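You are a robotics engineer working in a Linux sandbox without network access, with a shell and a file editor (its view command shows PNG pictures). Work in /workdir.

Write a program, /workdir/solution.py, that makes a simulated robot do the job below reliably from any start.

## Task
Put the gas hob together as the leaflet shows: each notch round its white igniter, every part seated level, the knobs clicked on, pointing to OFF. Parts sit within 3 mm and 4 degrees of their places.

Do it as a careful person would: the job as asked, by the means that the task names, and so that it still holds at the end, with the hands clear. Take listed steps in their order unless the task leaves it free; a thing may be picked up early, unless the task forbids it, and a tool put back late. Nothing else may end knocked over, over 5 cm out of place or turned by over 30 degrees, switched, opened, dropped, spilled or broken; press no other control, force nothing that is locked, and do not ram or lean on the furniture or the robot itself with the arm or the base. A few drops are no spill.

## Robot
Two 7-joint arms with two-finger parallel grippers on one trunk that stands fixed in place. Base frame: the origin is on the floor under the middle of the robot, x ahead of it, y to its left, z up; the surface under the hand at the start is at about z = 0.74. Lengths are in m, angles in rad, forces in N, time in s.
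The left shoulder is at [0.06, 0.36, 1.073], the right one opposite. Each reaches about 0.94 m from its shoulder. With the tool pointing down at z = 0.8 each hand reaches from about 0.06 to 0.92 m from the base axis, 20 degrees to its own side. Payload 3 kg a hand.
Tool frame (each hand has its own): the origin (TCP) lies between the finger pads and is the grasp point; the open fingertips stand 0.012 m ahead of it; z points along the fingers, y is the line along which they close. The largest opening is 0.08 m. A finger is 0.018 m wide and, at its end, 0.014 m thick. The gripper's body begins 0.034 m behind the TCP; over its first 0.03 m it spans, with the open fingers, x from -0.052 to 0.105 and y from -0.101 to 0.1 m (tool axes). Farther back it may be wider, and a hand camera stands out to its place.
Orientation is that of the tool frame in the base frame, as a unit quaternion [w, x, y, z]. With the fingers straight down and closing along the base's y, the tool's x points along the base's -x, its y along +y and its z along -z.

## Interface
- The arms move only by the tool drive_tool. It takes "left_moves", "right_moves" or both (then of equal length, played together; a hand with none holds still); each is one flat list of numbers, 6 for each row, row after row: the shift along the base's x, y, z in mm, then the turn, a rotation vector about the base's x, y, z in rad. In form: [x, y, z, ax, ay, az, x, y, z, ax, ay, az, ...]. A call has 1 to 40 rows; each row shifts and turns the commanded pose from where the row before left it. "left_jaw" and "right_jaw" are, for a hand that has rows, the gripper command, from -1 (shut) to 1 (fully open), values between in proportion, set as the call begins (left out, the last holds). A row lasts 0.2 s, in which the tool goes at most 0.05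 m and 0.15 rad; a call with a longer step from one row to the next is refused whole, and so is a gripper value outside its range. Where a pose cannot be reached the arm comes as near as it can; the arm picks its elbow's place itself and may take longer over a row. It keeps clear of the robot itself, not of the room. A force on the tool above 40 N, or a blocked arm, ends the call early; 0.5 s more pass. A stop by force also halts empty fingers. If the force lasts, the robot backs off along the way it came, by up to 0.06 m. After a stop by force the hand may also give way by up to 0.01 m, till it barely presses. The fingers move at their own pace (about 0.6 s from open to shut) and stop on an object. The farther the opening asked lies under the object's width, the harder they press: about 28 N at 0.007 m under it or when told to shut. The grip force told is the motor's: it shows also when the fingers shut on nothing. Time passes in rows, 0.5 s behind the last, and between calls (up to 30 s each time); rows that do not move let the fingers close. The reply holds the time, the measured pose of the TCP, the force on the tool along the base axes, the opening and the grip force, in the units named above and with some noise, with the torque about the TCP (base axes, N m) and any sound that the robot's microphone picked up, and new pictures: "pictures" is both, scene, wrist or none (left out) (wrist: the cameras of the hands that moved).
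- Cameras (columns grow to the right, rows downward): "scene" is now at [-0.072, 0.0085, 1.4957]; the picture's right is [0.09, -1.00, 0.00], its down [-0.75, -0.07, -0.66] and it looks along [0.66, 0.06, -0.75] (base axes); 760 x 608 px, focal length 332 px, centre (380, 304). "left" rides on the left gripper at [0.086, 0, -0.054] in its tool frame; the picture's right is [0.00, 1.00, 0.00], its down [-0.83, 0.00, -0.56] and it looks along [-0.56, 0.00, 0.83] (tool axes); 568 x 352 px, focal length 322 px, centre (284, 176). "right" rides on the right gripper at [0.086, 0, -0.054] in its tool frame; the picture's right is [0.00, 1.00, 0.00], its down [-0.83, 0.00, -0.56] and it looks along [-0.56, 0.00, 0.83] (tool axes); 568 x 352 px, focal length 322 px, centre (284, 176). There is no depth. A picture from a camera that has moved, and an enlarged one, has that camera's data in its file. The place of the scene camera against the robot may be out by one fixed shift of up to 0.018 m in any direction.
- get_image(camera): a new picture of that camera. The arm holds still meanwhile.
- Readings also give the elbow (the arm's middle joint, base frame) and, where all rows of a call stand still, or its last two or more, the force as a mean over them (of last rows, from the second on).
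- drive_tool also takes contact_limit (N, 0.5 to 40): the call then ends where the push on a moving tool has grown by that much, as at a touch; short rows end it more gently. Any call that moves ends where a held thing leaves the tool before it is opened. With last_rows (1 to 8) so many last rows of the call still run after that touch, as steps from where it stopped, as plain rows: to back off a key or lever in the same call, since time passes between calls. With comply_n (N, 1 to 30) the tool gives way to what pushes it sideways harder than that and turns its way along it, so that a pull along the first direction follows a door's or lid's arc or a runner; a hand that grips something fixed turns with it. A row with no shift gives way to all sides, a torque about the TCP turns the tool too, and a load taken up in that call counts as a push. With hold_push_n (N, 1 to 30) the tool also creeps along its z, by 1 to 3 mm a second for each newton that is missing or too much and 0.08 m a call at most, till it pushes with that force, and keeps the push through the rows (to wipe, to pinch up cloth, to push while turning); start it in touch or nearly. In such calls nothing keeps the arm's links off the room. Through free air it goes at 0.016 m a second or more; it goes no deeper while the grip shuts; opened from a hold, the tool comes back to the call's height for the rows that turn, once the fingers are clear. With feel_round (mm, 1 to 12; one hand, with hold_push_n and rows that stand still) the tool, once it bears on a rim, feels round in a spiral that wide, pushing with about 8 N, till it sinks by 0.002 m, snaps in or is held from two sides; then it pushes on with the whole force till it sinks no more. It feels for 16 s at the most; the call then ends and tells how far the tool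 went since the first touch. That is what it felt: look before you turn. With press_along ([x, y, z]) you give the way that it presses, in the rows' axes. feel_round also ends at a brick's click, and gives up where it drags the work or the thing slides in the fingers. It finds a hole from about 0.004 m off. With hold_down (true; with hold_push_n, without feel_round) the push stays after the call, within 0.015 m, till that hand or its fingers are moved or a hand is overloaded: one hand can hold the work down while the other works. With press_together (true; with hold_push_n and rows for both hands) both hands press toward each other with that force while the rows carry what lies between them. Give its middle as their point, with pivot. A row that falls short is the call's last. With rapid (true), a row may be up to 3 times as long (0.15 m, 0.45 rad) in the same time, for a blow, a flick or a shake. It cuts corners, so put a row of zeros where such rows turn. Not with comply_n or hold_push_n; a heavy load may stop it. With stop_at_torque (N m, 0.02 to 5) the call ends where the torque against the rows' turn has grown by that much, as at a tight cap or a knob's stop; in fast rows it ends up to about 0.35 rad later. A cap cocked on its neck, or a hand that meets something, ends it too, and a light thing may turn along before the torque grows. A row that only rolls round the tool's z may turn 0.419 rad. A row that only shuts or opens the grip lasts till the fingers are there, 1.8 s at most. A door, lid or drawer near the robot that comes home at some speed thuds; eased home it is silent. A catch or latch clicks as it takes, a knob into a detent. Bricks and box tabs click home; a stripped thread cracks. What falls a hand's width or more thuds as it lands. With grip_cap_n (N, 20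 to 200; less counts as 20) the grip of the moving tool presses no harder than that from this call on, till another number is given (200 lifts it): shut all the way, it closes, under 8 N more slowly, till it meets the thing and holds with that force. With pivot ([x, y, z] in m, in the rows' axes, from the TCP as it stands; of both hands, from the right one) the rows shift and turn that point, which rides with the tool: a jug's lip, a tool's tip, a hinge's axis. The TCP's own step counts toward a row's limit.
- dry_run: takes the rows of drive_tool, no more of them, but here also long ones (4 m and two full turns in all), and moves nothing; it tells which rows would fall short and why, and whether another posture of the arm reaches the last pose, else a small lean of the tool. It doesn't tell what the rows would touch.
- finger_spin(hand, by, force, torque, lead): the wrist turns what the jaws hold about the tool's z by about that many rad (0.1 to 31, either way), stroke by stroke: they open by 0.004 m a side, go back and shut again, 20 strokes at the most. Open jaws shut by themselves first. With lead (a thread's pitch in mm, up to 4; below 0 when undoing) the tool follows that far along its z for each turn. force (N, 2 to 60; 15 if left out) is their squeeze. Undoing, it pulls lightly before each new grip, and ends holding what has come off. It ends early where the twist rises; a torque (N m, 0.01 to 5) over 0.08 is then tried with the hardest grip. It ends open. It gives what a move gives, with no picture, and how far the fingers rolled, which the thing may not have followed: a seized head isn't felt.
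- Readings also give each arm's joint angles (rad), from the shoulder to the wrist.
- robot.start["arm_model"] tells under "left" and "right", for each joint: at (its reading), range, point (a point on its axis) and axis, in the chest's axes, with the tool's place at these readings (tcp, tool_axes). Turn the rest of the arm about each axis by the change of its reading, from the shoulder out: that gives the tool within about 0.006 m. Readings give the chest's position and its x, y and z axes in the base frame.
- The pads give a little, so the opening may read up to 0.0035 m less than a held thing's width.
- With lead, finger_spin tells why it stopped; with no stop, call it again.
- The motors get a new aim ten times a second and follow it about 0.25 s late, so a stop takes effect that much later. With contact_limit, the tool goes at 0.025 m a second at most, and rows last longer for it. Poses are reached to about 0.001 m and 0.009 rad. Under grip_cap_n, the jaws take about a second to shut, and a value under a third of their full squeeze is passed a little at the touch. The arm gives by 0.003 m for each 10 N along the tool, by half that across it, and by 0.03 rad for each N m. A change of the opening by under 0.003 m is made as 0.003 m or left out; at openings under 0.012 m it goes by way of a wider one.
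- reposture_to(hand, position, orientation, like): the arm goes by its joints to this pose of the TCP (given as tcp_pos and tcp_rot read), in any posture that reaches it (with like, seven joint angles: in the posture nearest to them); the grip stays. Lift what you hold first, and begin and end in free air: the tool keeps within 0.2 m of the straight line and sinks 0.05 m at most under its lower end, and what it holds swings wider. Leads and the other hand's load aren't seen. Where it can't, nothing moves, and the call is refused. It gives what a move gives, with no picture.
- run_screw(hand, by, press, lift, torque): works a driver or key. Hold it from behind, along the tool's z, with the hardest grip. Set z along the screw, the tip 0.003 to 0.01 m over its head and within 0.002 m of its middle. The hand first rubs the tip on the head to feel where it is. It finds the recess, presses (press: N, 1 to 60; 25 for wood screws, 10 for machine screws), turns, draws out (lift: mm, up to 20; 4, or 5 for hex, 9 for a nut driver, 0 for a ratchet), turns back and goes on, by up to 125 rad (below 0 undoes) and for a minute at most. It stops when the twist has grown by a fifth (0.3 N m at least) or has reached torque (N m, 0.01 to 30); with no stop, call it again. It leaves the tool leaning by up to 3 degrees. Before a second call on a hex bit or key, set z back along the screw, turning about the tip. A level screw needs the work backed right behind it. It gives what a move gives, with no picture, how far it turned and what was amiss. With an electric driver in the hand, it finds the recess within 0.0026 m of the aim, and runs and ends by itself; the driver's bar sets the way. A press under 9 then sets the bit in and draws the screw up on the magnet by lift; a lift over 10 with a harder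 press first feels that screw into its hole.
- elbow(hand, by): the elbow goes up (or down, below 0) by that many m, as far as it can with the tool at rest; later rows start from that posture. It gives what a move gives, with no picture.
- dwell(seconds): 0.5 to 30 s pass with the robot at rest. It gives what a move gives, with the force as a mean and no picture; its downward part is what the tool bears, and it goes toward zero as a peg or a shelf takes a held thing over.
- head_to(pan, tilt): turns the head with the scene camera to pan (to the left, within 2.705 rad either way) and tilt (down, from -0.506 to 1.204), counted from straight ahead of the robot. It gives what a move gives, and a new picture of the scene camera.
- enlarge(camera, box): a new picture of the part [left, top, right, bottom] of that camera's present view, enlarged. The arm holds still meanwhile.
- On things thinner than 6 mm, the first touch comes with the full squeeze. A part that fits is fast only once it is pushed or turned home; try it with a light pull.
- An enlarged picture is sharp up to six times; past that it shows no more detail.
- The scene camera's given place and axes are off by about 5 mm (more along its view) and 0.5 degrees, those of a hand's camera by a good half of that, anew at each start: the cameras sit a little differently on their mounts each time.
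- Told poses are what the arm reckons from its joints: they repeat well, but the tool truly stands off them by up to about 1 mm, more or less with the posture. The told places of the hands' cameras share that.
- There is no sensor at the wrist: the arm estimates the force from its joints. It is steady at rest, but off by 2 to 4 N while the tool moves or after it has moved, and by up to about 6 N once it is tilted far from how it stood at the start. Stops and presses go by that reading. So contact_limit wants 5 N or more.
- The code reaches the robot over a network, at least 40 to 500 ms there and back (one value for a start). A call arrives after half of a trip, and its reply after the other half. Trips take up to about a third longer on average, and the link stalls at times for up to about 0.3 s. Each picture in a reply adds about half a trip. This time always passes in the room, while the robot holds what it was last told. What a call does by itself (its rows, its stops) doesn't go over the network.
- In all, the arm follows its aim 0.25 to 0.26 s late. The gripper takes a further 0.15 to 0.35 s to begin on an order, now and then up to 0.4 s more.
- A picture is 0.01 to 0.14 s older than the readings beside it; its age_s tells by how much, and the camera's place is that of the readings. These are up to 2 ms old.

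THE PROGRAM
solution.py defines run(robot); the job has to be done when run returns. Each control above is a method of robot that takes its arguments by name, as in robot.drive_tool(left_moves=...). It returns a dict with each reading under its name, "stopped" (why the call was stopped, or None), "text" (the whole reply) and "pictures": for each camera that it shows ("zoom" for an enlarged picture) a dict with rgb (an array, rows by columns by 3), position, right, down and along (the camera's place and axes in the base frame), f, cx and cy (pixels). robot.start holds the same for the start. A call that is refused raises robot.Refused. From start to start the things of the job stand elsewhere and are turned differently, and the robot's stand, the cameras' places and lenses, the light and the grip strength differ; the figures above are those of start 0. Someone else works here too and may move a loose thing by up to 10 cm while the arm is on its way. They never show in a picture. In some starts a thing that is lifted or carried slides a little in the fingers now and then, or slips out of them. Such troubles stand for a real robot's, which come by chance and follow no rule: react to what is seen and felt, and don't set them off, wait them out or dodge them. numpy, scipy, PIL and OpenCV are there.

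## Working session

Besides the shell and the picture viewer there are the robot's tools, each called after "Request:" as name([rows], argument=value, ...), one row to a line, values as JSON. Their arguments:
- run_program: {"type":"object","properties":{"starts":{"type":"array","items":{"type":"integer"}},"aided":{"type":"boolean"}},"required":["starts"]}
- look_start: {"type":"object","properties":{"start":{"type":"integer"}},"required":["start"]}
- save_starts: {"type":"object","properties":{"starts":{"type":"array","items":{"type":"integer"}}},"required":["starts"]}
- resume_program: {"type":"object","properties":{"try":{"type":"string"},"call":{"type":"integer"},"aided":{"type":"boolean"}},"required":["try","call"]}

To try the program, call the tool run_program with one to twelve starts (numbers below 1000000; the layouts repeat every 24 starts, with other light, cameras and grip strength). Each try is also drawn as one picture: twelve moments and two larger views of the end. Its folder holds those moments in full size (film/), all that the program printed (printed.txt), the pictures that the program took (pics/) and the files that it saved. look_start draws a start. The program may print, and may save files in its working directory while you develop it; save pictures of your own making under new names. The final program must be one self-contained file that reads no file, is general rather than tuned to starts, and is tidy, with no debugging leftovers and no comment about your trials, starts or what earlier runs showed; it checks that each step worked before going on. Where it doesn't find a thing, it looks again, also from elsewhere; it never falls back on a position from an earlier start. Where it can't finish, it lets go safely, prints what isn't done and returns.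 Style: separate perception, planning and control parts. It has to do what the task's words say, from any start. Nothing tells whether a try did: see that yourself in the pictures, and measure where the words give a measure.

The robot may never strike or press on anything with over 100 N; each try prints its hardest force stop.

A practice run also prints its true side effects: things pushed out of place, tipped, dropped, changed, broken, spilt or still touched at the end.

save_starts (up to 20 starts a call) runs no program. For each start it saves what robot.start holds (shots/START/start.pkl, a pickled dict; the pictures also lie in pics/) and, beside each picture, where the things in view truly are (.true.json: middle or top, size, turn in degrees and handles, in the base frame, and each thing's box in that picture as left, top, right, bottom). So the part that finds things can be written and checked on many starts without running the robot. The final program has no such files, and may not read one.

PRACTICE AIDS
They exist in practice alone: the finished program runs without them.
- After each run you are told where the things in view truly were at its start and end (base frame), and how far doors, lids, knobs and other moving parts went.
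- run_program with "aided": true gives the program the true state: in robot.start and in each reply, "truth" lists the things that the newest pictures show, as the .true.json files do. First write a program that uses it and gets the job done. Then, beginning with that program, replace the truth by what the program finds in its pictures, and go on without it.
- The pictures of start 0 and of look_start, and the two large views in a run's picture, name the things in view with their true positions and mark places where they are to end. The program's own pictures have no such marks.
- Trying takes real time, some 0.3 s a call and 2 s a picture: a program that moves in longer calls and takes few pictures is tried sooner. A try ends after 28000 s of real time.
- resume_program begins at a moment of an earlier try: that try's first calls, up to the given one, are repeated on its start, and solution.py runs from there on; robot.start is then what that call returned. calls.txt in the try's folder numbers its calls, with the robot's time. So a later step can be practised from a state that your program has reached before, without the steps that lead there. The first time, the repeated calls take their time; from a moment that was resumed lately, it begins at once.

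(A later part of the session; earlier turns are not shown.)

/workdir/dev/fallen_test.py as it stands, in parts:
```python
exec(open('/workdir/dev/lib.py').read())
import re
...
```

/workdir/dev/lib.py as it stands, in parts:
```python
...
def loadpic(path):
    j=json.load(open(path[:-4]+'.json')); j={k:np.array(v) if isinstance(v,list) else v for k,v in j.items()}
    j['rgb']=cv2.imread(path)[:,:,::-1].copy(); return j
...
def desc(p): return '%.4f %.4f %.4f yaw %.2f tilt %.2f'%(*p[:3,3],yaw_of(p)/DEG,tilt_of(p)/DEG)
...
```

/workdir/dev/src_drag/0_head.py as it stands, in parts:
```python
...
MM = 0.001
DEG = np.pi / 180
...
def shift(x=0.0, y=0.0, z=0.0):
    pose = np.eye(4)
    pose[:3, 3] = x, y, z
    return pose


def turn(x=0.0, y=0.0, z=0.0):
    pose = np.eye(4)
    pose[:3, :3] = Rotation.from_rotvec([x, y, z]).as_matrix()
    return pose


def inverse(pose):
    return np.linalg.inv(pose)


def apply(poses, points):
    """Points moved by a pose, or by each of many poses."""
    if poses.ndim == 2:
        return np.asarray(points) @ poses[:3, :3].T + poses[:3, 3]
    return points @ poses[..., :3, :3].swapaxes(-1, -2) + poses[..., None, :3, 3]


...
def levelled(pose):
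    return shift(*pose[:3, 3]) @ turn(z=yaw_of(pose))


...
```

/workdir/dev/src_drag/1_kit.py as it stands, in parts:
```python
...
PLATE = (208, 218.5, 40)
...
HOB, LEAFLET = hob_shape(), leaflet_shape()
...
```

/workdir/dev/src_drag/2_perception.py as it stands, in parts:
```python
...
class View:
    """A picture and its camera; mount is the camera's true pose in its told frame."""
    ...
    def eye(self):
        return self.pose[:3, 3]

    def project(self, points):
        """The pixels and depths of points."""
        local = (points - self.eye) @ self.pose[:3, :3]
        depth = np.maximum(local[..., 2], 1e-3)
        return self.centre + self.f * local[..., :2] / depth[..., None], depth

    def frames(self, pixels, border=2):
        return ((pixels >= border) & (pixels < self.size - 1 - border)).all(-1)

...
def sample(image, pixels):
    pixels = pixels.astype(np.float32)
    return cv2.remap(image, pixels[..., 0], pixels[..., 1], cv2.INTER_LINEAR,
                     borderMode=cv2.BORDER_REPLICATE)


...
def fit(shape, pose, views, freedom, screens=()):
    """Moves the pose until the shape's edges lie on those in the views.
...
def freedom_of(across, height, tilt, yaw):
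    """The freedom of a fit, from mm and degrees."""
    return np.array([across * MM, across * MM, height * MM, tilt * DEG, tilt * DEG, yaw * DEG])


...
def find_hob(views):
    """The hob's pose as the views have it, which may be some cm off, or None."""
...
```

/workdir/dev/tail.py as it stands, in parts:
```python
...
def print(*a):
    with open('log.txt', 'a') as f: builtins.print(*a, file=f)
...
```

```bash
cd /workdir && cat src/5_job.py; cat dev/tail.py dev/build.py dev/rep.sh
```

```text
# ---------------------------------------------------------------------------
# The job
# ---------------------------------------------------------------------------

PARKED = {"left": shift(0.45, 0.6, 1.15) @ DOWN, "right": shift(0.45, -0.55, 1.15) @ DOWN}
BARE_PLATE = {"left": shift(-0.06, 0.11), "right": shift(-0.025, -0.115)}


class Stuck(Exception):
    """The job can't go on."""


@dataclass
class Hold:
    """A part in a hand; in_hand is its pose in the tool frame."""
    arm: Arm
    part: Part
    grip: Grip
    in_hand: np.ndarray

    @property
    def pose(self):
        return self.arm.pose @ self.in_hand

    @property
    def firm(self):
        return abs(self.arm.opening - self.grip.width + 0.7) < 3

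    @property
    def empty(self):
        return abs(self.arm.opening - self.grip.squeeze) < 2

    @property
    def points(self):
        """Points on the hand and under the part, in the tool frame."""
        return np.r_[HAND_POINTS, apply(self.in_hand, footprint(self.part.kind.shape))]


class Job:
    MOST_TRIES = 14
    PLAY = 0.6 * MM     # how far a part may be set off its base's axis, towards its true place

    def __init__(self, robot):
        self.link = Link(robot)
        self.head = Head(self.link)
        self.arms = {side: Arm(self.link, side) for side in PARKED}
        self.world = self.planner = self.hold = None
        self.prepared = self.inspected = False
        self.searches = Counter()

    # Moving about

    def other(self, arm):
        return next(other for other in self.arms.values() if other is not arm)

    def travel(self, arm, goal, opening=None):
        """Moves an empty hand over everything to the goal, once the other is out of the way."""
        self.park(self.other(arm))
        arm.raise_elbow()
        for _ in range(2):
            if arm.twist > 70 * DEG or not arm.reach.allows(arm.pose, goal):
                self.park(arm)
            arm.go(*route(arm.reach, Relief(self.world), arm.pose, goal, HAND_POINTS, 35 * MM),
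                   stride=48 * MM, opening=opening)
            arm.raise_elbow()
            if arm.twist <= 70 * DEG:
                break

    def park(self, *arms):
        for arm in arms or self.arms.values():
            goal = PARKED[arm.side]
            if distance(arm.pose, goal) > 0.02:
                arm.rise_to(0.95, 48 * MM)
                arm.drive(arm.rows(arm.pose, goal, 48 * MM))
            if arm.pose[2, 3] < 0.93:
                raise Setback(f"the {arm.side} hand can't get clear")
            if arm.twist > 30 * DEG or distance(arm.pose, goal) > 0.02:
                arm.untwist(goal)

    def look_round(self, target, range_, count):
        """Views of a target from a hand's camera, from different sides."""
        views = []
        for side, pose in self.planner.viewpoints(target, range_, count):
            with suppress(Setback):
                self.travel(self.arms[side], pose, Arm.WIDEST)
                views.append(self.arms[side].look())
        return views

    # Getting to know the scene

    def prepare(self):
        """Finds the hob, sets the three cameras right by it, and finds the parts."""
        self.park()
        for pan, tilt in ((0, 0), (0.15, 0.1), (-0.15, 0.1), (0, -0.15)):
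            self.head.turn_by(pan, tilt)
            views = self.head.survey(*WORKTOP, TABLE_GUESS)
            seen = find_hob(views)
            if seen is not None:
                break
        else:
            raise Stuck("the hob doesn't show")
        hob = levelled(seen)
        self.head.correct(views, seen, hob)
        world = self.world = World(hob, find_leaflet([self.head.overview()], hob))
        self.planner = Planner(world, {side: arm.reach for side, arm in self.arms.items()})
        left, right = [self.calibrate(arm) for arm in self.arms.values()]
        world.hob = nudged(left, difference(right, left) / 2)
        world.leaflet = world.hob @ inverse(hob) @ world.leaflet
        self.head.correct(views, hob, world.hob)
        find_parts(world, KINDS, views, *WORKTOP)
        self.prepared = True

    def calibrate(self, arm):
        """Finds where the hand's camera sits; returns the hob's pose as this arm reckons it."""
        spot, views = BARE_PLATE[arm.side], []
        site, arm.mount = self.world.hob @ spot, np.eye(4)
        for yaw in (-65 * DEG, 0, 65 * DEG):
            self.travel(arm, raised(site, 0.1) @ turn(z=yaw + arm.reach.mid_roll / 2) @ DOWN, 0)
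            views.append(arm.look())
        site = fit(HOB, self.world.hob, views, freedom_of(12, 12, 0.2, 1)).pose @ spot
        touch = raised(levelled(site), FINGERTIP) @ turn(z=yaw_of(arm.pose @ DOWN)) @ DOWN
        for clear in (15 * MM, 3 * MM):
            arm.go(raised(touch, clear))
            if not arm.approach(raised(touch, -15 * MM), slow=30 * MM, creep=0.6 * MM):
                raise Setback("the hob's plate isn't where it shows")
            touch = arm.pose
        arm.go(raised(touch, 0.05))
        solution = solve_mount(views, site @ inverse(spot), spot, touch[2, 3] - FINGERTIP)
        if solution is None:
            raise Setback(f"the {arm.side} hand's camera doesn't show the hob")
        arm.mount, hob = solution
        return hob

    def trace(self):
        """Looks for a lost part round where it was last, and at what it may have struck."""
        radius, world, lost = 0.13, self.world, self.world.lost[-1]
        centre, margin = lost.pose[:2, 3], radius + lost.kind.shape.radius
        self.park()
        views = self.head.survey(centre - margin, centre + margin, world.hob[2, 3])
        close = self.look_round(shift(*centre, world.hob[2, 3]), 0.2 + lost.kind.shape.radius, 2)
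        found = find_fallen(world, lost, views + close, radius)
        world.lost.remove(lost)
        if found:
            world.parts.append(found)
        self.review(lost.pose, lost.kind.shape.radius + 0.06, close)

    def search(self, kind):
        """Looks all over the table for what is missing, by turns with the head first or not."""
        world, kinds = self.world, [*KINDS, *UPTURNED.values()]
        self.searches[kind] += 1
        if self.searches[kind] % 2:
            self.park()
            find_parts(world, kinds, self.head.survey(*WORKTOP, world.table), *WORKTOP)
        for spot in lattice([-0.12, 0.14], [-0.56, -0.28, 0, 0.28, 0.56]):
            site = world.hob @ shift(*spot)
            views = self.look_round(site, 0.28, 1) if world.missing(kind) else []
            if views:
                find_parts(world, kinds, views, site[:2, 3] - 0.3, site[:2, 3] + 0.3)

    # Taking a part

    def sight(self, arm, part):
        """Measures a part from above its grasp; tells whether it lies as the plan had it."""
        found = measure(part.kind, part.pose, [arm.look()], self.world.solids(part, near=part.pose),
                        freedom_of(4, 0.8, 0.4, 2), ASKEW)
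        if found.quality < 0.35:
            self.world.lose(part)
            raise Setback(f"the {part.kind.name} isn't where it was")
        if not found.turn_seen:
            found.pose = found.pose @ turn(z=120 * DEG)
        change = abs(difference(found.pose, part.pose))
        part.pose = levelled(found.pose) if tilt_of(found.pose) < 2 * DEG else found.pose
        return change[:3].max() < 8 * MM and change[3:].max() < 8 * DEG

    def take(self, arm, move):
        part, grip, grasp = move.part, move.grip, move.grasp
        above = part.pose @ shift(z=part.kind.shape.height + (8 - grip.tips) * MM) @ move.tool
        arm.go(above)
        arm.settle(above)
        if arm.approach(grasp) and arm.pose[2, 3] > grasp[2, 3] + 1.5 * MM:
            raise Setback(f"the fingers met something on their way to the {part.kind.name}")
        arm.set_fingers(grip.squeeze)
        centred = arm.pose
        centred[:3, 3] += centred[:3, 1] * (centred[:3, 1] @ (grasp - centred)[:3, 3])
        hold = Hold(arm, part, grip, inverse(centred) @ part.pose)
        if not hold.firm:
            arm.set_fingers(grip.free)
            raise Setback(f"the grip on the {part.kind.name} is wrong")
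        self.hold, part.place = hold, None

    def let_go(self):
        hold, self.hold = self.hold, None
        hold.part.pose, hold.part.strayed = hold.pose, False
        hold.arm.set_fingers(hold.grip.free)
        height = hold.part.kind.shape.height + (10 - hold.grip.tips) * MM
        hold.arm.go(raised(hold.arm.pose, height), stride=10 * MM)

    # Setting it down

    def check_hold(self, view):
        """Measures how the part lies in the hand; a knob's pointer shows too obliquely there."""
        hold, kind = self.hold, self.hold.part.kind
        found = measure(kind, hold.pose, [view], [], LEVEL, ASKEW)
        turned = difference(found.pose, hold.pose)[5]
        if not hold.firm or found.quality < 0.3 or abs(turned) > 25 * DEG:
            raise Setback(f"the {kind.name} doesn't lie in the hand as it did")
        hold.in_hand = inverse(hold.arm.pose) @ found.pose @ turn(z=-turned * (kind is KNOB))

    def target(self, move, view):
        """The move's goal, corrected by where the view shows what the part is to sit on."""
        if move.place is None:
            return move.goal
        world, base = self.world, move.place.base and self.world.part_at(move.place.base)
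        screens = [(move.part.kind.shape, self.hold.pose),
                   *world.solids(move.part, base, near=move.goal)[1:]]
        goal = hob_offset(world, [view], screens) @ move.goal
        if base is not None:
            nominal = world.hob @ base.place.pose
            found = fit(base.kind.shape, nominal, [view],
                        freedom_of(1.5, 0.5, 0.2, 0.5 * base.kind.square), screens)
            if found.quality < 0.2:
                world.lose(base)
                raise Setback(f"the {base.kind.name} isn't there to carry it")
            on_base = found.pose @ inverse(nominal) @ move.goal
            goal = shift(*capped(difference(goal, on_base)[:2], self.PLAY)) @ on_base
        return levelled(goal)

    def put(self, move):
        """Carries the held part to the move's goal and lowers it there."""
        hold, arm = self.hold, self.hold.arm
        kind, relief = hold.part.kind, Relief(self.world, hold.part)
        clear = max(0.0, -relief.clearance(move.goal, footprint(kind.shape), 0)) + 5 * MM
        hover = raised(move.goal, max(clear + 8 * MM, 30 * MM)) @ move.tool
        lifted = raised(arm.pose, 10 * MM)
        arm.go(lifted, *route(arm.reach, relief, lifted, hover, hold.points, 12 * MM),
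               stride=30 * MM)
        clicks = kind is KNOB and move.place is not None
        for _ in range(3):
            view = arm.look()
            self.check_hold(view)
            seat = self.target(move, view) @ inverse(hold.in_hand)
            arm.go(raised(seat, clear), stride=15 * MM)
            arm.settle(raised(seat, clear))
            self.link.sounds = ""
            arm.approach(raised(seat, -5 * MM), slow=13 * MM)
            if not hold.firm:
                raise Setback(f"the {kind.name} left the hand")
            short = arm.pose[2, 3] - seat[2, 3]
            if clicks and short < 3.5 * MM and self.click():
                return
            if not clicks and short < 1.5 * MM:
                arm.ease(capped(difference(seat, arm.pose)[:2], 1 * MM))
                return
            arm.go(raised(seat, hover[2, 3] - seat[2, 3]), stride=15 * MM)
        raise Setback(f"the {kind.name} catches on its way down")

    def click(self):
        """Presses the held knob ever harder until it is heard to click on; tells if it was."""
        for force in (16, 22, 28, 34):
            if "snap" not in self.link.sounds:
                self.hold.arm.press(force)
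        return "snap" in self.link.sounds

    # Checking the work

    def confirm(self, arm, move):
        """Checks that a part just set down sits in its place, and centres it there if need be."""
        world, part, hover = self.world, move.part, hover_over(move.goal @ move.tool)
        arm.go(hover)
        views = [arm.look()]
        seat = Seating(world, part, move.place, views)
        if seat.seen and seat.lean < 0.75 and 0.5 < seat.offset < 1.5 and not part.kind.period:
            part.pose = levelled(seat.pose)
            self.take(arm, move)
            arm.ease(seat.miss[:2])
            self.let_go()
            arm.go(hover)
            views = [arm.look()]
            seat = Seating(world, part, move.place, views)
        if not seat.within(0.75):
            views += self.look_round(move.goal, 0.17, 2)
            seat = Seating(world, part, move.place, views)
        if not seat.within(0.8):
            world.loosen(part, seat)
            raise Setback(f"the {part.kind.name} doesn't sit right")
        part.pose, part.place = move.goal, move.place
        self.review(move.goal, 0.02, views)

    def review(self, site, radius, views):
        """Checks that the uppermost parts placed round a site haven't been shifted since."""
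        world = self.world
        for part in [part for part in world.parts
                     if part.place and world.on_top(part) and distance(part.pose, site) < radius]:
            if not (views and Seating(world, part, part.place, views).within(0.7)):
                close = self.look_round(part.pose, 0.12 + part.kind.shape.radius, 2)
                seat = close and Seating(world, part, part.place, close)
                if seat and (seat.gone or seat.seen and not seat.within(0.8)):
                    print(f"The {part.place.name} has been shifted; it goes on again.")
                    world.loosen(part, seat)

    def inspect(self):
        """Looks over the three burners and the knobs."""
        for x, y, *_ in (*SEATS.values(), SPINDLES[1]):
            site = self.world.hob @ shift(x * MM, y * MM, 20 * MM)
            self.review(site, 0.08, self.look_round(site, 0.2, 1))
        self.inspected = True

    # Getting over setbacks

    def recover(self):
        """Empties the hand, gives up what it held for lost, and draws the hands up."""
        hold = self.hold
        if hold:
            hold.arm.drive(np.zeros(18))
            self.park(self.other(hold.arm))
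            hold.part.pose = hold.pose
            if not hold.empty:
                self.set_down()
            self.hold = None
            self.world.lose(hold.part)
        for arm in self.arms.values():
            arm.rise_to(0.9, 15 * MM)

    def set_down(self):
        """Puts the held part on a free spot or, failing that, on whatever is under it."""
        hold, arm = self.hold, self.hold.arm
        tool, relief = inverse(hold.in_hand), Relief(self.world, hold.part)
        for spot in self.planner.resting_spots(arm.side, hold.part, hold.grip, tool):
            with suppress(Setback):
                if not hold.empty:
                    arm.go(*route(arm.reach, relief, arm.pose, raised(spot, 20 * MM) @ tool,
                                  hold.points, 20 * MM), stride=30 * MM)
                break
        drop = hold.pose[2, 3] - self.world.table + 10 * MM
        if not hold.empty:
            arm.approach(raised(arm.pose, -drop), slow=drop)
        with suppress(Setback):
            self.let_go()

    def turn_over(self):
        """Holds out a part that lay upside down; the other hand takes its top and sets it down."""
        giver, part = self.hold.arm, self.hold.part
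        taker, kind = self.other(giver), part.kind.righted
        grip = kind.grips[0]
        tool = grip_pose(grip, grip.offset, 0)
        giver.go(raised(giver.pose, 0.06), stride=15 * MM)
        self.check_hold(giver.look())
        giver.rise_to(0.95, 30 * MM)
        giver.go(*giver.reach.at_handover(inverse(self.hold.in_hand), 0), stride=30 * MM)
        beside, grasp = taker.reach.at_handover(raised(tool, -kind.shape.height), -QUARTER)
        taker.go(beside, hover_over(grasp), opening=grip.free)
        taken = Hold(taker, part, grip, inverse(tool))
        if not taker.approach(grasp, slow=20 * MM) or distance(taker.pose, grasp) < 4 * MM:
            taker.set_fingers(grip.squeeze)
        if taken.firm:
            taken, self.hold, part.kind = self.hold, taken, kind
        taken.arm.set_fingers(taken.grip.free)
        taken.arm.go(hover_over(taken.arm.pose), stride=15 * MM)
        self.recover()

    # The leaflet's steps

    def open_places(self):
        return [place for place in PLACES if not (self.world and self.world.part_at(place))]

    def fill(self, place):
        """Makes the next move towards filling a place."""
        world = self.world
        if world.missing(place.kind):
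            self.search(place.kind)
        move = self.planner.next_move(place)
        if move is None:
            for part in world.loose(place.kind):
                world.lose(part)
            raise Setback(f"no {place.kind.name} can be brought there")
        poses = [move.grasp, move.goal @ move.tool]
        try:
            self.execute(move)
        except Setback:
            self.planner.failed += poses
            raise

    def execute(self, move):
        arm = self.arms[move.side]
        self.travel(arm, hover_over(move.grasp), move.grip.free)
        if not self.sight(arm, move.part):
            return
        self.take(arm, move)
        if move.part.kind.righted:
            self.turn_over()
            return
        self.put(move)
        self.let_go()
        if move.place:
            self.confirm(arm, move)

    def next_step(self):
        """The name and the action of what is to be done next; None if nothing is left."""
        if not self.prepared:
            return "the first look round", self.prepare
        if self.world.lost:
            return f"the search for the {self.world.lost[-1].kind.name}", self.trace
        for place in self.open_places():
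            return f"the {place.name}", partial(self.fill, place)
        return None if self.inspected else ("the last check", self.inspect)

    def assemble(self):
        tries = Counter()
        for name, action in iter(self.next_step, None):
            tries[name] += 1
            if tries[name] > self.MOST_TRIES:
                raise Stuck(f"there is no getting on with {name}")
            try:
                action()
            except Setback as setback:
                print(f"Setback with {name}: {setback}.")
                self.recover()


def run(robot):
    job = Job(robot)
    try:
        job.assemble()
    except (Stuck, Setback) as trouble:
        print(f"Stopped: {trouble}.")
    with suppress(Setback):
        job.park()
    undone = [place.name for place in job.open_places()]
    print(f"Not in place: {', '.join(undone)}." if undone else "The hob is put together.")


# ----- development instrumentation (not part of the final file) -----
import builtins, traceback, pickle, time as _time
np.set_printoptions(precision=1, suppress=True, linewidth=200)
def print(*a):
    with open('log.txt', 'a') as f: builtins.print(*a, file=f)
def _desc(p): return '%.1f %.1f %.1f y%.1f t%.1f' % (*p[:3, 3] / MM, yaw_of(p) / DEG, tilt_of(p) / DEG)
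def _d(a, b): return ' '.join('%.1f' % x for x in difference(a, b) / freedom_of(1, 1, 1, 1))
_n, _last, _seen = [0], {}, {}
_call = Link.call
def _logged_call(self, control, **k):
    r = _call(self, control, **k); _n[0] += 1
    if r.get('truth'): _last['truth'] = r['truth']['things'] if isinstance(r['truth'], dict) else r['truth']
    if r.get('truth'):
        for t in _last['truth']: _seen[t['name'], *np.round(np.array(t['centre'][:2]) / 0.02 + 0.13)] = _n[0], t
    stop = str(r.get('stopped') or '').split('; the comm')[0].replace('stopped in ', '')
    if (stop and 'as much as was asked' not in stop) or r.get('heard'):
        print('    [%d] %s %s heard=%s open %.1f %.1f' % (_n[0], control, stop, r.get('heard'), r['left_opening'] / MM, r['right_opening'] / MM))
    with open('joints.txt', 'a') as f: builtins.print(_n[0], control[:5], *[' '.join('%.2f' % x for x in [*r[s + '_tcp_pos'], *r[s + '_joint angles']]) for s in ('left', 'right') if s + '_tcp_pos' in r], sep=' | ', file=f)
    if control == 'reposture_to': print('    [%d] REPOSTURE' % _n[0], k['hand'], r[k['hand'] + '_joint angles'])
    return r
Link.call = _logged_call
_names = {id(k.shape): k.name for k in [*KINDS, *UPTURNED.values()]}; _names[id(HOB)] = 'hob'
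def _versus(name, shape, pose):
    T = [t for t in _last.get('truth', []) if t['name'] == name]
    if not T: return ''
    c = apply(pose, [0, 0, {'cap': 0.006}.get(name[-3:], shape.height / 2)]); t = min(T, key=lambda t: np.linalg.norm(c - t['centre']))
    return '| f-t %s t%s z%s' % (' '.join('%.1f' % x for x in (c - t['centre']) / MM), t.get('tilt'), t.get('foot_top_z'))
def _draw(v, shape, pose, screens):
    if not hasattr(v, 'dbg'): v.dbg = cv2.resize(v.rgb[:, :, ::-1], None, fx=1.5, fy=1.5, interpolation=cv2.INTER_CUBIC); v.k = 0; v.n = _n[0]
    P = apply(pose, shape.points); uv = (v.project(P[v.sees(P, [(shape, pose), *screens])])[0] + .5) * 1.5 - .5
    for x, y in np.rint(uv).astype(int): v.dbg[y, x] = [(0, 255, 0), (255, 0, 255), (255, 255, 0), (0, 0, 255)][v.k % 4]
    v.k += 1; cv2.imwrite('dbg_%03d.jpg' % v.n, v.dbg[::-1, ::-1], [cv2.IMWRITE_JPEG_QUALITY, 92, cv2.IMWRITE_JPEG_SAMPLING_FACTOR, 0x111111])
import sys as _sys
_measure, _fit = measure, fit
def measure(kind, pose, views, screens, *freedoms, **kw):
    _last['qs'] = []
    f = _measure(kind, pose, views, screens, *freedoms, **kw); who = _sys._getframe(1).f_code.co_name
    if who not in ('find_parts', '<listcomp>') and (who != 'find_lying' or freedoms):
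        if who == '__init__': who = 'seated ' + _sys._getframe(2).f_code.co_name + ' ' + kind.name.replace(' ', '_')
        print('    [%d] %s q%.2f (%s) s%.2f%s d %s %s' % (_n[0], who, f.quality, ' '.join(_last['qs']), f.share, '' if f.turn_seen else ' NOTURN', _d(f.pose, pose), _versus(kind.proper.name, kind.shape, f.pose)))
        if views[-1].screens: _draw(views[-1], kind.shape, f.pose, screens)
    return f
def _at(views): return inverse(_last['job'].world.hob) @ shift(*(views[0].eye + 0.12 * views[0].pose[:3, 2])[:2], 0.78)
def fit(shape, pose, views, freedom, screens=()):
    f = _fit(shape, pose, views, freedom, screens); _last.setdefault('qs', []).append('%.2f' % f.quality)
    if _sys._getframe(1).f_code.co_name in ('target', 'hob_offset'):
        print('    [%d] target %s q%.2f s%.2f d %s %s' % (_n[0], _names[id(shape)], f.quality, f.share, _d(f.pose @ _at(views), pose @ _at(views)) if shape is HOB else _d(f.pose, pose), _versus(_names[id(shape)], shape, f.pose)))
        _draw(views[0], shape, f.pose, screens)
    return f
def _wrap(cls, name, after):
    old = getattr(cls, name)
    def new(self, *a, **k):
        r = old(self, *a, **k); after(self, r, *a); return r
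    setattr(cls, name, new)
_wrap(Job, 'calibrate', lambda s, r, arm: print('calib', arm.side, _d(arm.mount, np.eye(4)), '|', _desc(r)))
_wrap(Job, 'prepare', lambda s, r: print('found', len(s.world.parts), [k.name for k in KINDS if s.world.missing(k)]))
_ff = find_fallen
def find_fallen(world, lost, views, radius):
    p = _ff(world, lost, views, radius); print('TRACE', lost.kind.name, _desc(lost.pose), '->', 'none' if p is None else ('UPTURNED ' if p.kind.righted else '') + _desc(p.pose)); return p
_fl = find_lying
def find_lying(world, relief, kind, *a):
    f = _fl(world, relief, kind, *a)
    if f: print('  LYING', kind.name, 'q%.2f gap %.1f' % (f.quality, relief.clearance(f.pose, underside(kind.shape), 0) / MM), _desc(f.pose))
    return f
_wrap(Job, 'search', lambda s, r, kind: print('SEARCH', kind.name, 'missing', [k.name for k in KINDS if s.world.missing(k)]))
_wrap(Job, 'take', lambda s, r, arm, move: print('    grip %.1f miss %s' % (arm.opening, _d(arm.pose, move.grasp))))
_wrap(Job, 'target', lambda s, r, move, view: _last.update(goal=r))
_wrap(Job, 'put', lambda s, r, move: print('    down %s' % _d(s.hold.pose, _last['goal'])))
_wrap(Arm, 'ease', lambda s, r, step: np.hypot(*step) > 1.01 * MM and print('NUDGE', step / MM))
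_wrap(Job, '__init__', lambda s, r, robot: _last.update(job=s))
_execute = Job.execute
def _logged_execute(self, move):
    print('[%d] t=%.0f MOVE %s %s g%d at %s cost %.1f lean %.0f head %.0f -> %s' % (_n[0], self.link.readings['clock'], move.side, move.part.kind.name, [*move.part.kind.grips, move.grip].index(move.grip), _desc(move.part.pose), move.cost,
          np.degrees(np.arccos(-move.tool[2, 2].clip(-1, 1))), self.arms[move.side].reach.heading(move.grasp) / DEG, move.place.name if move.place else _desc(move.goal)))
    _execute(self, move)
Job.execute = _logged_execute
_run = run
def run(robot):
    try: _run(robot)
    except Exception: print(traceback.format_exc())
    if _seen:
        H = np.round(_last['job'].world.hob[:2, 3] / 0.01) * 0.01; out = []
        for p in PLACES:
            T = [(n, t) for n, t in _seen.values() if t['name'] == p.kind.name and np.linalg.norm(t['centre'][:2] - H - p.pose[:2, 3]) < 0.01]
            if T: out.append('%.1f,%.1f' % tuple((max(T, key=lambda x: x[0])[1]['centre'][:2] - H - p.pose[:2, 3]) / MM))
            elif p.kind is not KNOB: out.append('-')
        print('ERR', ' '.join(out))
    import resource; print('END cpu %.0f mem %d' % (_time.process_time(), resource.getrusage(0).ru_maxrss // 1024))
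import glob,sys
s=''.join(open(f).read() for f in sorted(glob.glob('/workdir/src/*.py')))
for extra in sys.argv[1:]: s+=open(extra).read()
open('/workdir/solution.py','w').write(s); compile(s,'solution.py','exec'); print(len(s.splitlines()),'lines')
#!/bin/bash
# short report of a run: everything but routine lines
for d in /workdir/runs/$1_start*; do echo "== $(basename $d) moves $(grep -c MOVE $d/log.txt) snaps $(grep -c snap $d/log.txt)"
grep -v -E 'MOVE|\] (find_lying|sight|check_hold|target|seated|inspect) |^    (grip|down) |^calib|REPOSTURE|^The hob is put|^ERR|^END|heard=snap|^found 19' $d/log.txt | cut -c1-${2:-190} | head -${3:-30}; done
```

```bash
cd /workdir && cat dev/lib.py | head -60; ls runs | tr '\n' ' ' | cut -c1-3000; echo; ls runs/027_start96/pics | head -20; ls shots/0 shots/0/pics
```

```text
import glob,json,os,pickle,time,sys
_src=''.join(open(f).read() for f in sorted(glob.glob('/workdir/src/*.py')))
open('/tmp/_all.py','w').write(_src)
exec(compile(_src,'/tmp/_all.py','exec'))
np.set_printoptions(precision=4,suppress=True,linewidth=200)
def loadpic(path):
    j=json.load(open(path[:-4]+'.json')); j={k:np.array(v) if isinstance(v,list) else v for k,v in j.items()}
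    j['rgb']=cv2.imread(path)[:,:,::-1].copy(); return j
def mount0(h):
    c=pickle.load(open('/workdir/dev/cal0.pkl','rb'))[h]; return shift(*c[:3])@turn(*c[3:6])
def overlay(view,items,scale=1,screens=()):
    im=cv2.resize(view.rgb[:,:,::-1],None,fx=scale,fy=scale,interpolation=cv2.INTER_CUBIC)
    for shape,pose in items:
        P=apply(pose,shape.points); s=view.sees(P,[(shape,pose),*screens]); uv=(view.project(P[s])[0]+0.5)*scale-0.5
        for u,v in np.rint(uv).astype(int): im[max(v,0):v+1,max(u,0):u+1]=(0,255,0)
    return im
def desc(p): return '%.4f %.4f %.4f yaw %.2f tilt %.2f'%(*p[:3,3],yaw_of(p)/DEG,tilt_of(p)/DEG)
def refine(build,params,obs,freedom,width=0.5e-3,iters=4,fixed=()):
    """obs: list of [view,pose]; jointly fits shape parameters (mm) and per-view poses"""
    names=[k for k in params if k not in fixed]; params=dict(params)
    for it in range(iters):
        S=build(**params); dP=[]
        for k in names:
            S2=build(**{**params,k:params[k]+1e-4})
            if S2.points.shape!=S.points.shape: S2=build(**{**params,k:params[k]-1e-4}); dP.append((S.points-S2.points)/1e-4)
            else: dP.append((S2.points-S.points)/1e-4)
        dP=np.array(dP); n=len(names); N=n+6*len(obs); pr=[]
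        for v,p in obs:
            e=EdgeProbe(v,S,p,(),4*width); Jp=np.einsum('kij,ij->ik',dP[:,e.seen]@p[:3,:3].T,e.jacobian[:,:3]); e.jacobian=np.c_[Jp,e.jacobian]; pr.append(e)
        x=np.zeros(N); w=width*(0.3/1)**(it/(iters-1))
        for _ in range(10):
            prior=np.r_[np.full(n,1/3.0**2),np.tile(np.maximum(freedom,1e-7)**-2.0,len(obs))]; H=np.diag(prior); g=-prior*x
            for i,e in enumerate(pr):
                ix=np.r_[np.arange(n),n+6*i+np.arange(6)]
                m,miss,b=e.affinity(x[ix],w); m*=0.2/(m.sum(1,keepdims=True)+0.3)/b**2
                H[np.ix_(ix,ix)]+=e.jacobian.T@(e.jacobian*m.sum(1)[:,None]); g[ix]+=e.jacobian.T@(m*miss).sum(1)
            x+=np.linalg.solve(H,g)
        for k,d in zip(names,x): params[k]+=d
        for i,o in enumerate(obs): o[1]=nudged(o[1],x[n+6*i:n+6*i+6])
    sd=np.sqrt(np.diag(np.linalg.inv(H)))[:n]
    print(' '.join('%s=%.2f(%.2f)'%(k,params[k],s) for k,s in zip(names,sd)))
    return params
def truth(s):
    out={}
    for f in glob.glob(f'/workdir/shots/{s%24}/**/*.true.json',recursive=True):
        for t in json.load(open(f))['things']: out[(t['name'],*t['centre'])]=t
    return list(out.values())
def mounts(d):
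    L=open(d+'/log.txt').read().split('\n')
    return {l.split()[1]:nudged(np.eye(4),np.array(l.split()[2:8],float)*freedom_of(1,1,1,1)) for l in L if l.startswith('calib')}
def toolof(v):
    R=np.c_[[0,1,0],[-.83,0,-.56],[-.56,0,.83]]; cam=shift(.086,0,-.054); cam[:3,:3]=R/np.linalg.norm(R,axis=0); return v.told@inverse(cam)
def handviews(d):
    M=mounts(d)
    for f in sorted(glob.glob(d+'/pics/*_left.png')+glob.glob(d+'/pics/*_right.png')):
        yield f,View(loadpic(f),M[f.split('_')[-1][:-4]])
def picmap(d):
    calls=[int(l.split()[0]) for l in open(d+'/calls.txt') if l.split()[-1] in ('get_image','enlarge','head_to')]
    return dict(zip(calls,[f for f in sorted(glob.glob(d+'/pics/*.png'),key=lambda f:int(os.path.basename(f).split('_')[0])) if '/000_' not in f]))
def viewat(d,n):
002_start1 004_start0 005_start0 006_start0 007_start0 008_start0 009_start0 009_start1 009_start10 009_start11 009_start2 009_start3 009_start4 009_start5 009_start6 009_start7 009_start8 009_start9 010_start0 011_start0 012_start0 013_start0 014_start0 014_start1 015_start0 015_start1 015_start2 015_start3 016_start2 017_start2 018_start0 018_start1 018_start4 018_start9 019_start1 020_start1 020_start2 020_start3 020_start5 020_start6 020_start7 021_start1 021_start10 021_start3 021_start6 021_start7 021_start8 022_start1 022_start3 022_start6 022_start7 023_start10 023_start11 023_start12 023_start13 023_start14 023_start15 023_start16 023_start17 023_start18 023_start19 023_start20 023_start8 024_start12 025_start10 025_start17 025_start19 025_start21 025_start22 025_start23 025_start24 025_start26 026_start17 027_start100 027_start101 027_start102 027_start103 027_start96 027_start97 027_start98 027_start99 028_start32 028_start33 028_start34 028_start35 028_start36 028_start37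 028_start38 028_start39 029_start0 030_start0 030_start2 030_start4 031_start0 031_start1 031_start11 031_start2 031_start3 031_start4 031_start5 031_start7 032_start0 032_start1 032_start2 032_start5 033_start1 033_start2 033_start4 033_start6 034_start0 034_start2 

000_left.json
000_left.png
000_right.json
000_right.png
000_scene.json
000_scene.png
003_scene.json
003_scene.png
004_scene.json
004_scene.png
005_zoom.json
005_zoom.png
006_zoom.json
006_zoom.png
007_zoom.json
007_zoom.png
008_zoom.json
008_zoom.png
009_zoom.json
009_zoom.png
shots/0:
pics
start.pkl

shots/0/pics:
000_left.json
000_left.png
000_left.true.json
000_right.json
000_right.png
000_right.true.json
000_scene.json
000_scene.png
000_scene.true.json
```

```bash
cd /workdir && cat > dev/leaflet_test.py <<'EOF'
exec(open('/workdir/dev/lib.py').read())
dirs={}
for d in sorted(glob.glob('runs/02[0-8]_start*')):
    dirs[int(d.split('start')[1])%24]=d
for d in glob.glob('runs/018_start*'): dirs.setdefault(int(d.split('start')[1])%24,d)
tiles=[]
for k in sorted(dirs):
    d=dirs[k]; fs=sorted(glob.glob(d+'/pics/*.png'),key=lambda f:int(os.path.basename(f).split('_')[0]))
    fs=[f for f in fs if '/000_' not in f][:12]
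    i=next(i for i,f in enumerate(fs) if 'zoom' in f); j=next(j for j in range(i,12) if 'zoom' not in fs[j])
    views=[View(loadpic(f),np.eye(4)) for f in fs[i:j]]
    seen=find_hob(views); hob=levelled(seen)
    mount=inverse(views[0].told)@hob@inverse(seen)@views[0].pose
    ov=View(loadpic(fs[j] if 'scene' in fs[j] else fs[i-1]),mount)
    behind, screens = hob @ shift(PLATE[0] * MM, 0, -PLATE[2] * MM), [(HOB, hob)]
    best = max((fit(LEAFLET, behind @ shift(0.1) @ turn(z=yaw * DEG), [ov], freedom_of(65, 1, 0.2, 3), screens) for yaw in range(-24, 25, 12)), key=lambda one: one.quality)
    best = fit(LEAFLET, best.pose, [ov], freedom_of(6, 2, 0.3, 1), screens)
    print(k,d,'q %.2f share %.2f'%(best.quality,best.share),desc(inverse(hob)@best.pose),flush=True)
    u,v=np.meshgrid(np.linspace(211,-211,320),np.linspace(1,0,226))
    P=apply(best.pose,np.stack([148*v,u,263*v],-1).reshape(-1,3)*MM).reshape(226,320,3)
    im=sample(ov.rgb,ov.project(P)[0])
    for w in views:
        w.pose=w.told@mount; uv=w.project(P)[0]; ok=w.frames(uv); im[ok]=sample(w.rgb,uv)[ok]
    cv2.putText(im,str(k),(2,14),0,0.5,(255,0,0),1); tiles.append(im)
while len(tiles)%6: tiles.append(tiles[0]*0)
cv2.imwrite('/tmp/leaflets.png',np.vstack([np.hstack(tiles[i:i+6]) for i in range(0,len(tiles),6)])[:,:,::-1])
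EOF
timeout 570 python3 dev/leaflet_test.py
```

```text
0 runs/027_start96 q 0.89 share 0.49 0.3538 0.0084 -0.0397 yaw -3.55 tilt 0.06
1 runs/027_start97 q 0.67 share 0.40 0.2589 -0.0030 -0.0401 yaw 0.11 tilt 0.01
2 runs/027_start98 q 0.83 share 0.42 0.2971 -0.0222 -0.0398 yaw 15.88 tilt 0.07
3 runs/027_start99 q 0.85 share 0.40 0.3325 -0.0053 -0.0398 yaw -0.64 tilt 0.02
4 runs/027_start100 q 0.86 share 0.53 0.3109 0.0076 -0.0397 yaw -1.27 tilt 0.04
5 runs/027_start101 q 0.86 share 0.40 0.3509 -0.0832 -0.0398 yaw 6.33 tilt 0.07
6 runs/027_start102 q 0.87 share 0.13 0.2396 -0.0066 -0.0400 yaw -0.70 tilt 0.02
7 runs/027_start103 q 0.88 share 0.40 0.3457 0.0182 -0.0396 yaw 2.28 tilt 0.02
8 runs/028_start32 q 0.88 share 0.52 0.3309 0.1119 -0.0398 yaw -9.18 tilt 0.01
9 runs/028_start33 q 0.89 share 0.41 0.3297 -0.0047 -0.0398 yaw -1.29 tilt 0.02
10 runs/028_start34 q 0.91 share 0.52 0.3282 0.0191 -0.0399 yaw -10.92 tilt 0.02
11 runs/028_start35 q 0.88 share 0.52 0.3116 0.0919 -0.0397 yaw -6.89 tilt 0.02
12 runs/028_start36 q 0.89 share 0.52 0.2730 0.1127 -0.0398 yaw -1.80 tilt 0.05
13 runs/028_start37 q 0.84 share 0.40 0.2849 -0.0093 -0.0397 yaw 5.55 tilt 0.06
14 runs/028_start38 q 0.86 share 0.40 0.3103 0.0457 -0.0396 yaw 11.65 tilt 0.02
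15 runs/028_start39 q 0.89 share 0.53 0.3296 0.0874 -0.0397 yaw 5.42 tilt 0.04
16 runs/023_start16 q 0.84 share 0.38 0.2782 -0.0065 -0.0397 yaw 4.18 tilt 0.05Traceback (most recent call last):
  File "/workdir/dev/leaflet_test.py", line 10, in <module>
    i=next(i for i,f in enumerate(fs) if 'zoom' in f); j=next(j for j in range(i,12) if 'zoom' not in fs[j])
StopIteration
```

```bash
cd /workdir && sed -i "s|    dirs\[int(d.split('start')\[1\])%24\]=d|    if len(glob.glob(d+'/pics/*zoom.png'))>5: dirs[int(d.split('start')[1])%24]=d|" dev/leaflet_test.py && sed -i "s|if '/000_' not in f\]\[:12\]|if '/000_' not in f][:20]|; s|range(i,12)|range(i,20)|" dev/leaflet_test.py && timeout 570 python3 dev/leaflet_test.py | tail -9
```

```text
15 runs/028_start39 q 0.89 share 0.53 0.3296 0.0874 -0.0397 yaw 5.42 tilt 0.04
16 runs/023_start16 q 0.84 share 0.38 0.2782 -0.0065 -0.0397 yaw 4.18 tilt 0.05
17 runs/025_start17 q 0.86 share 0.50 0.3460 -0.0225 -0.0398 yaw 13.22 tilt 0.03
18 runs/023_start18 q 0.88 share 0.40 0.2946 -0.0110 -0.0398 yaw 9.84 tilt 0.01
19 runs/025_start19 q 0.90 share 0.47 0.3466 0.0796 -0.0397 yaw 0.41 tilt 0.02
20 runs/023_start20 q 0.86 share 0.42 0.2829 0.0164 -0.0397 yaw -1.78 tilt 0.07
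21 runs/025_start21 q 0.87 share 0.53 0.3507 0.1013 -0.0397 yaw -1.61 tilt 0.04
22 runs/025_start22 q 0.72 share 0.19 0.2543 0.0124 -0.0397 yaw -1.45 tilt 0.04
23 runs/025_start23 q 0.88 share 0.40 0.3384 -0.0993 -0.0396 yaw 1.42 tilt 0.03
```

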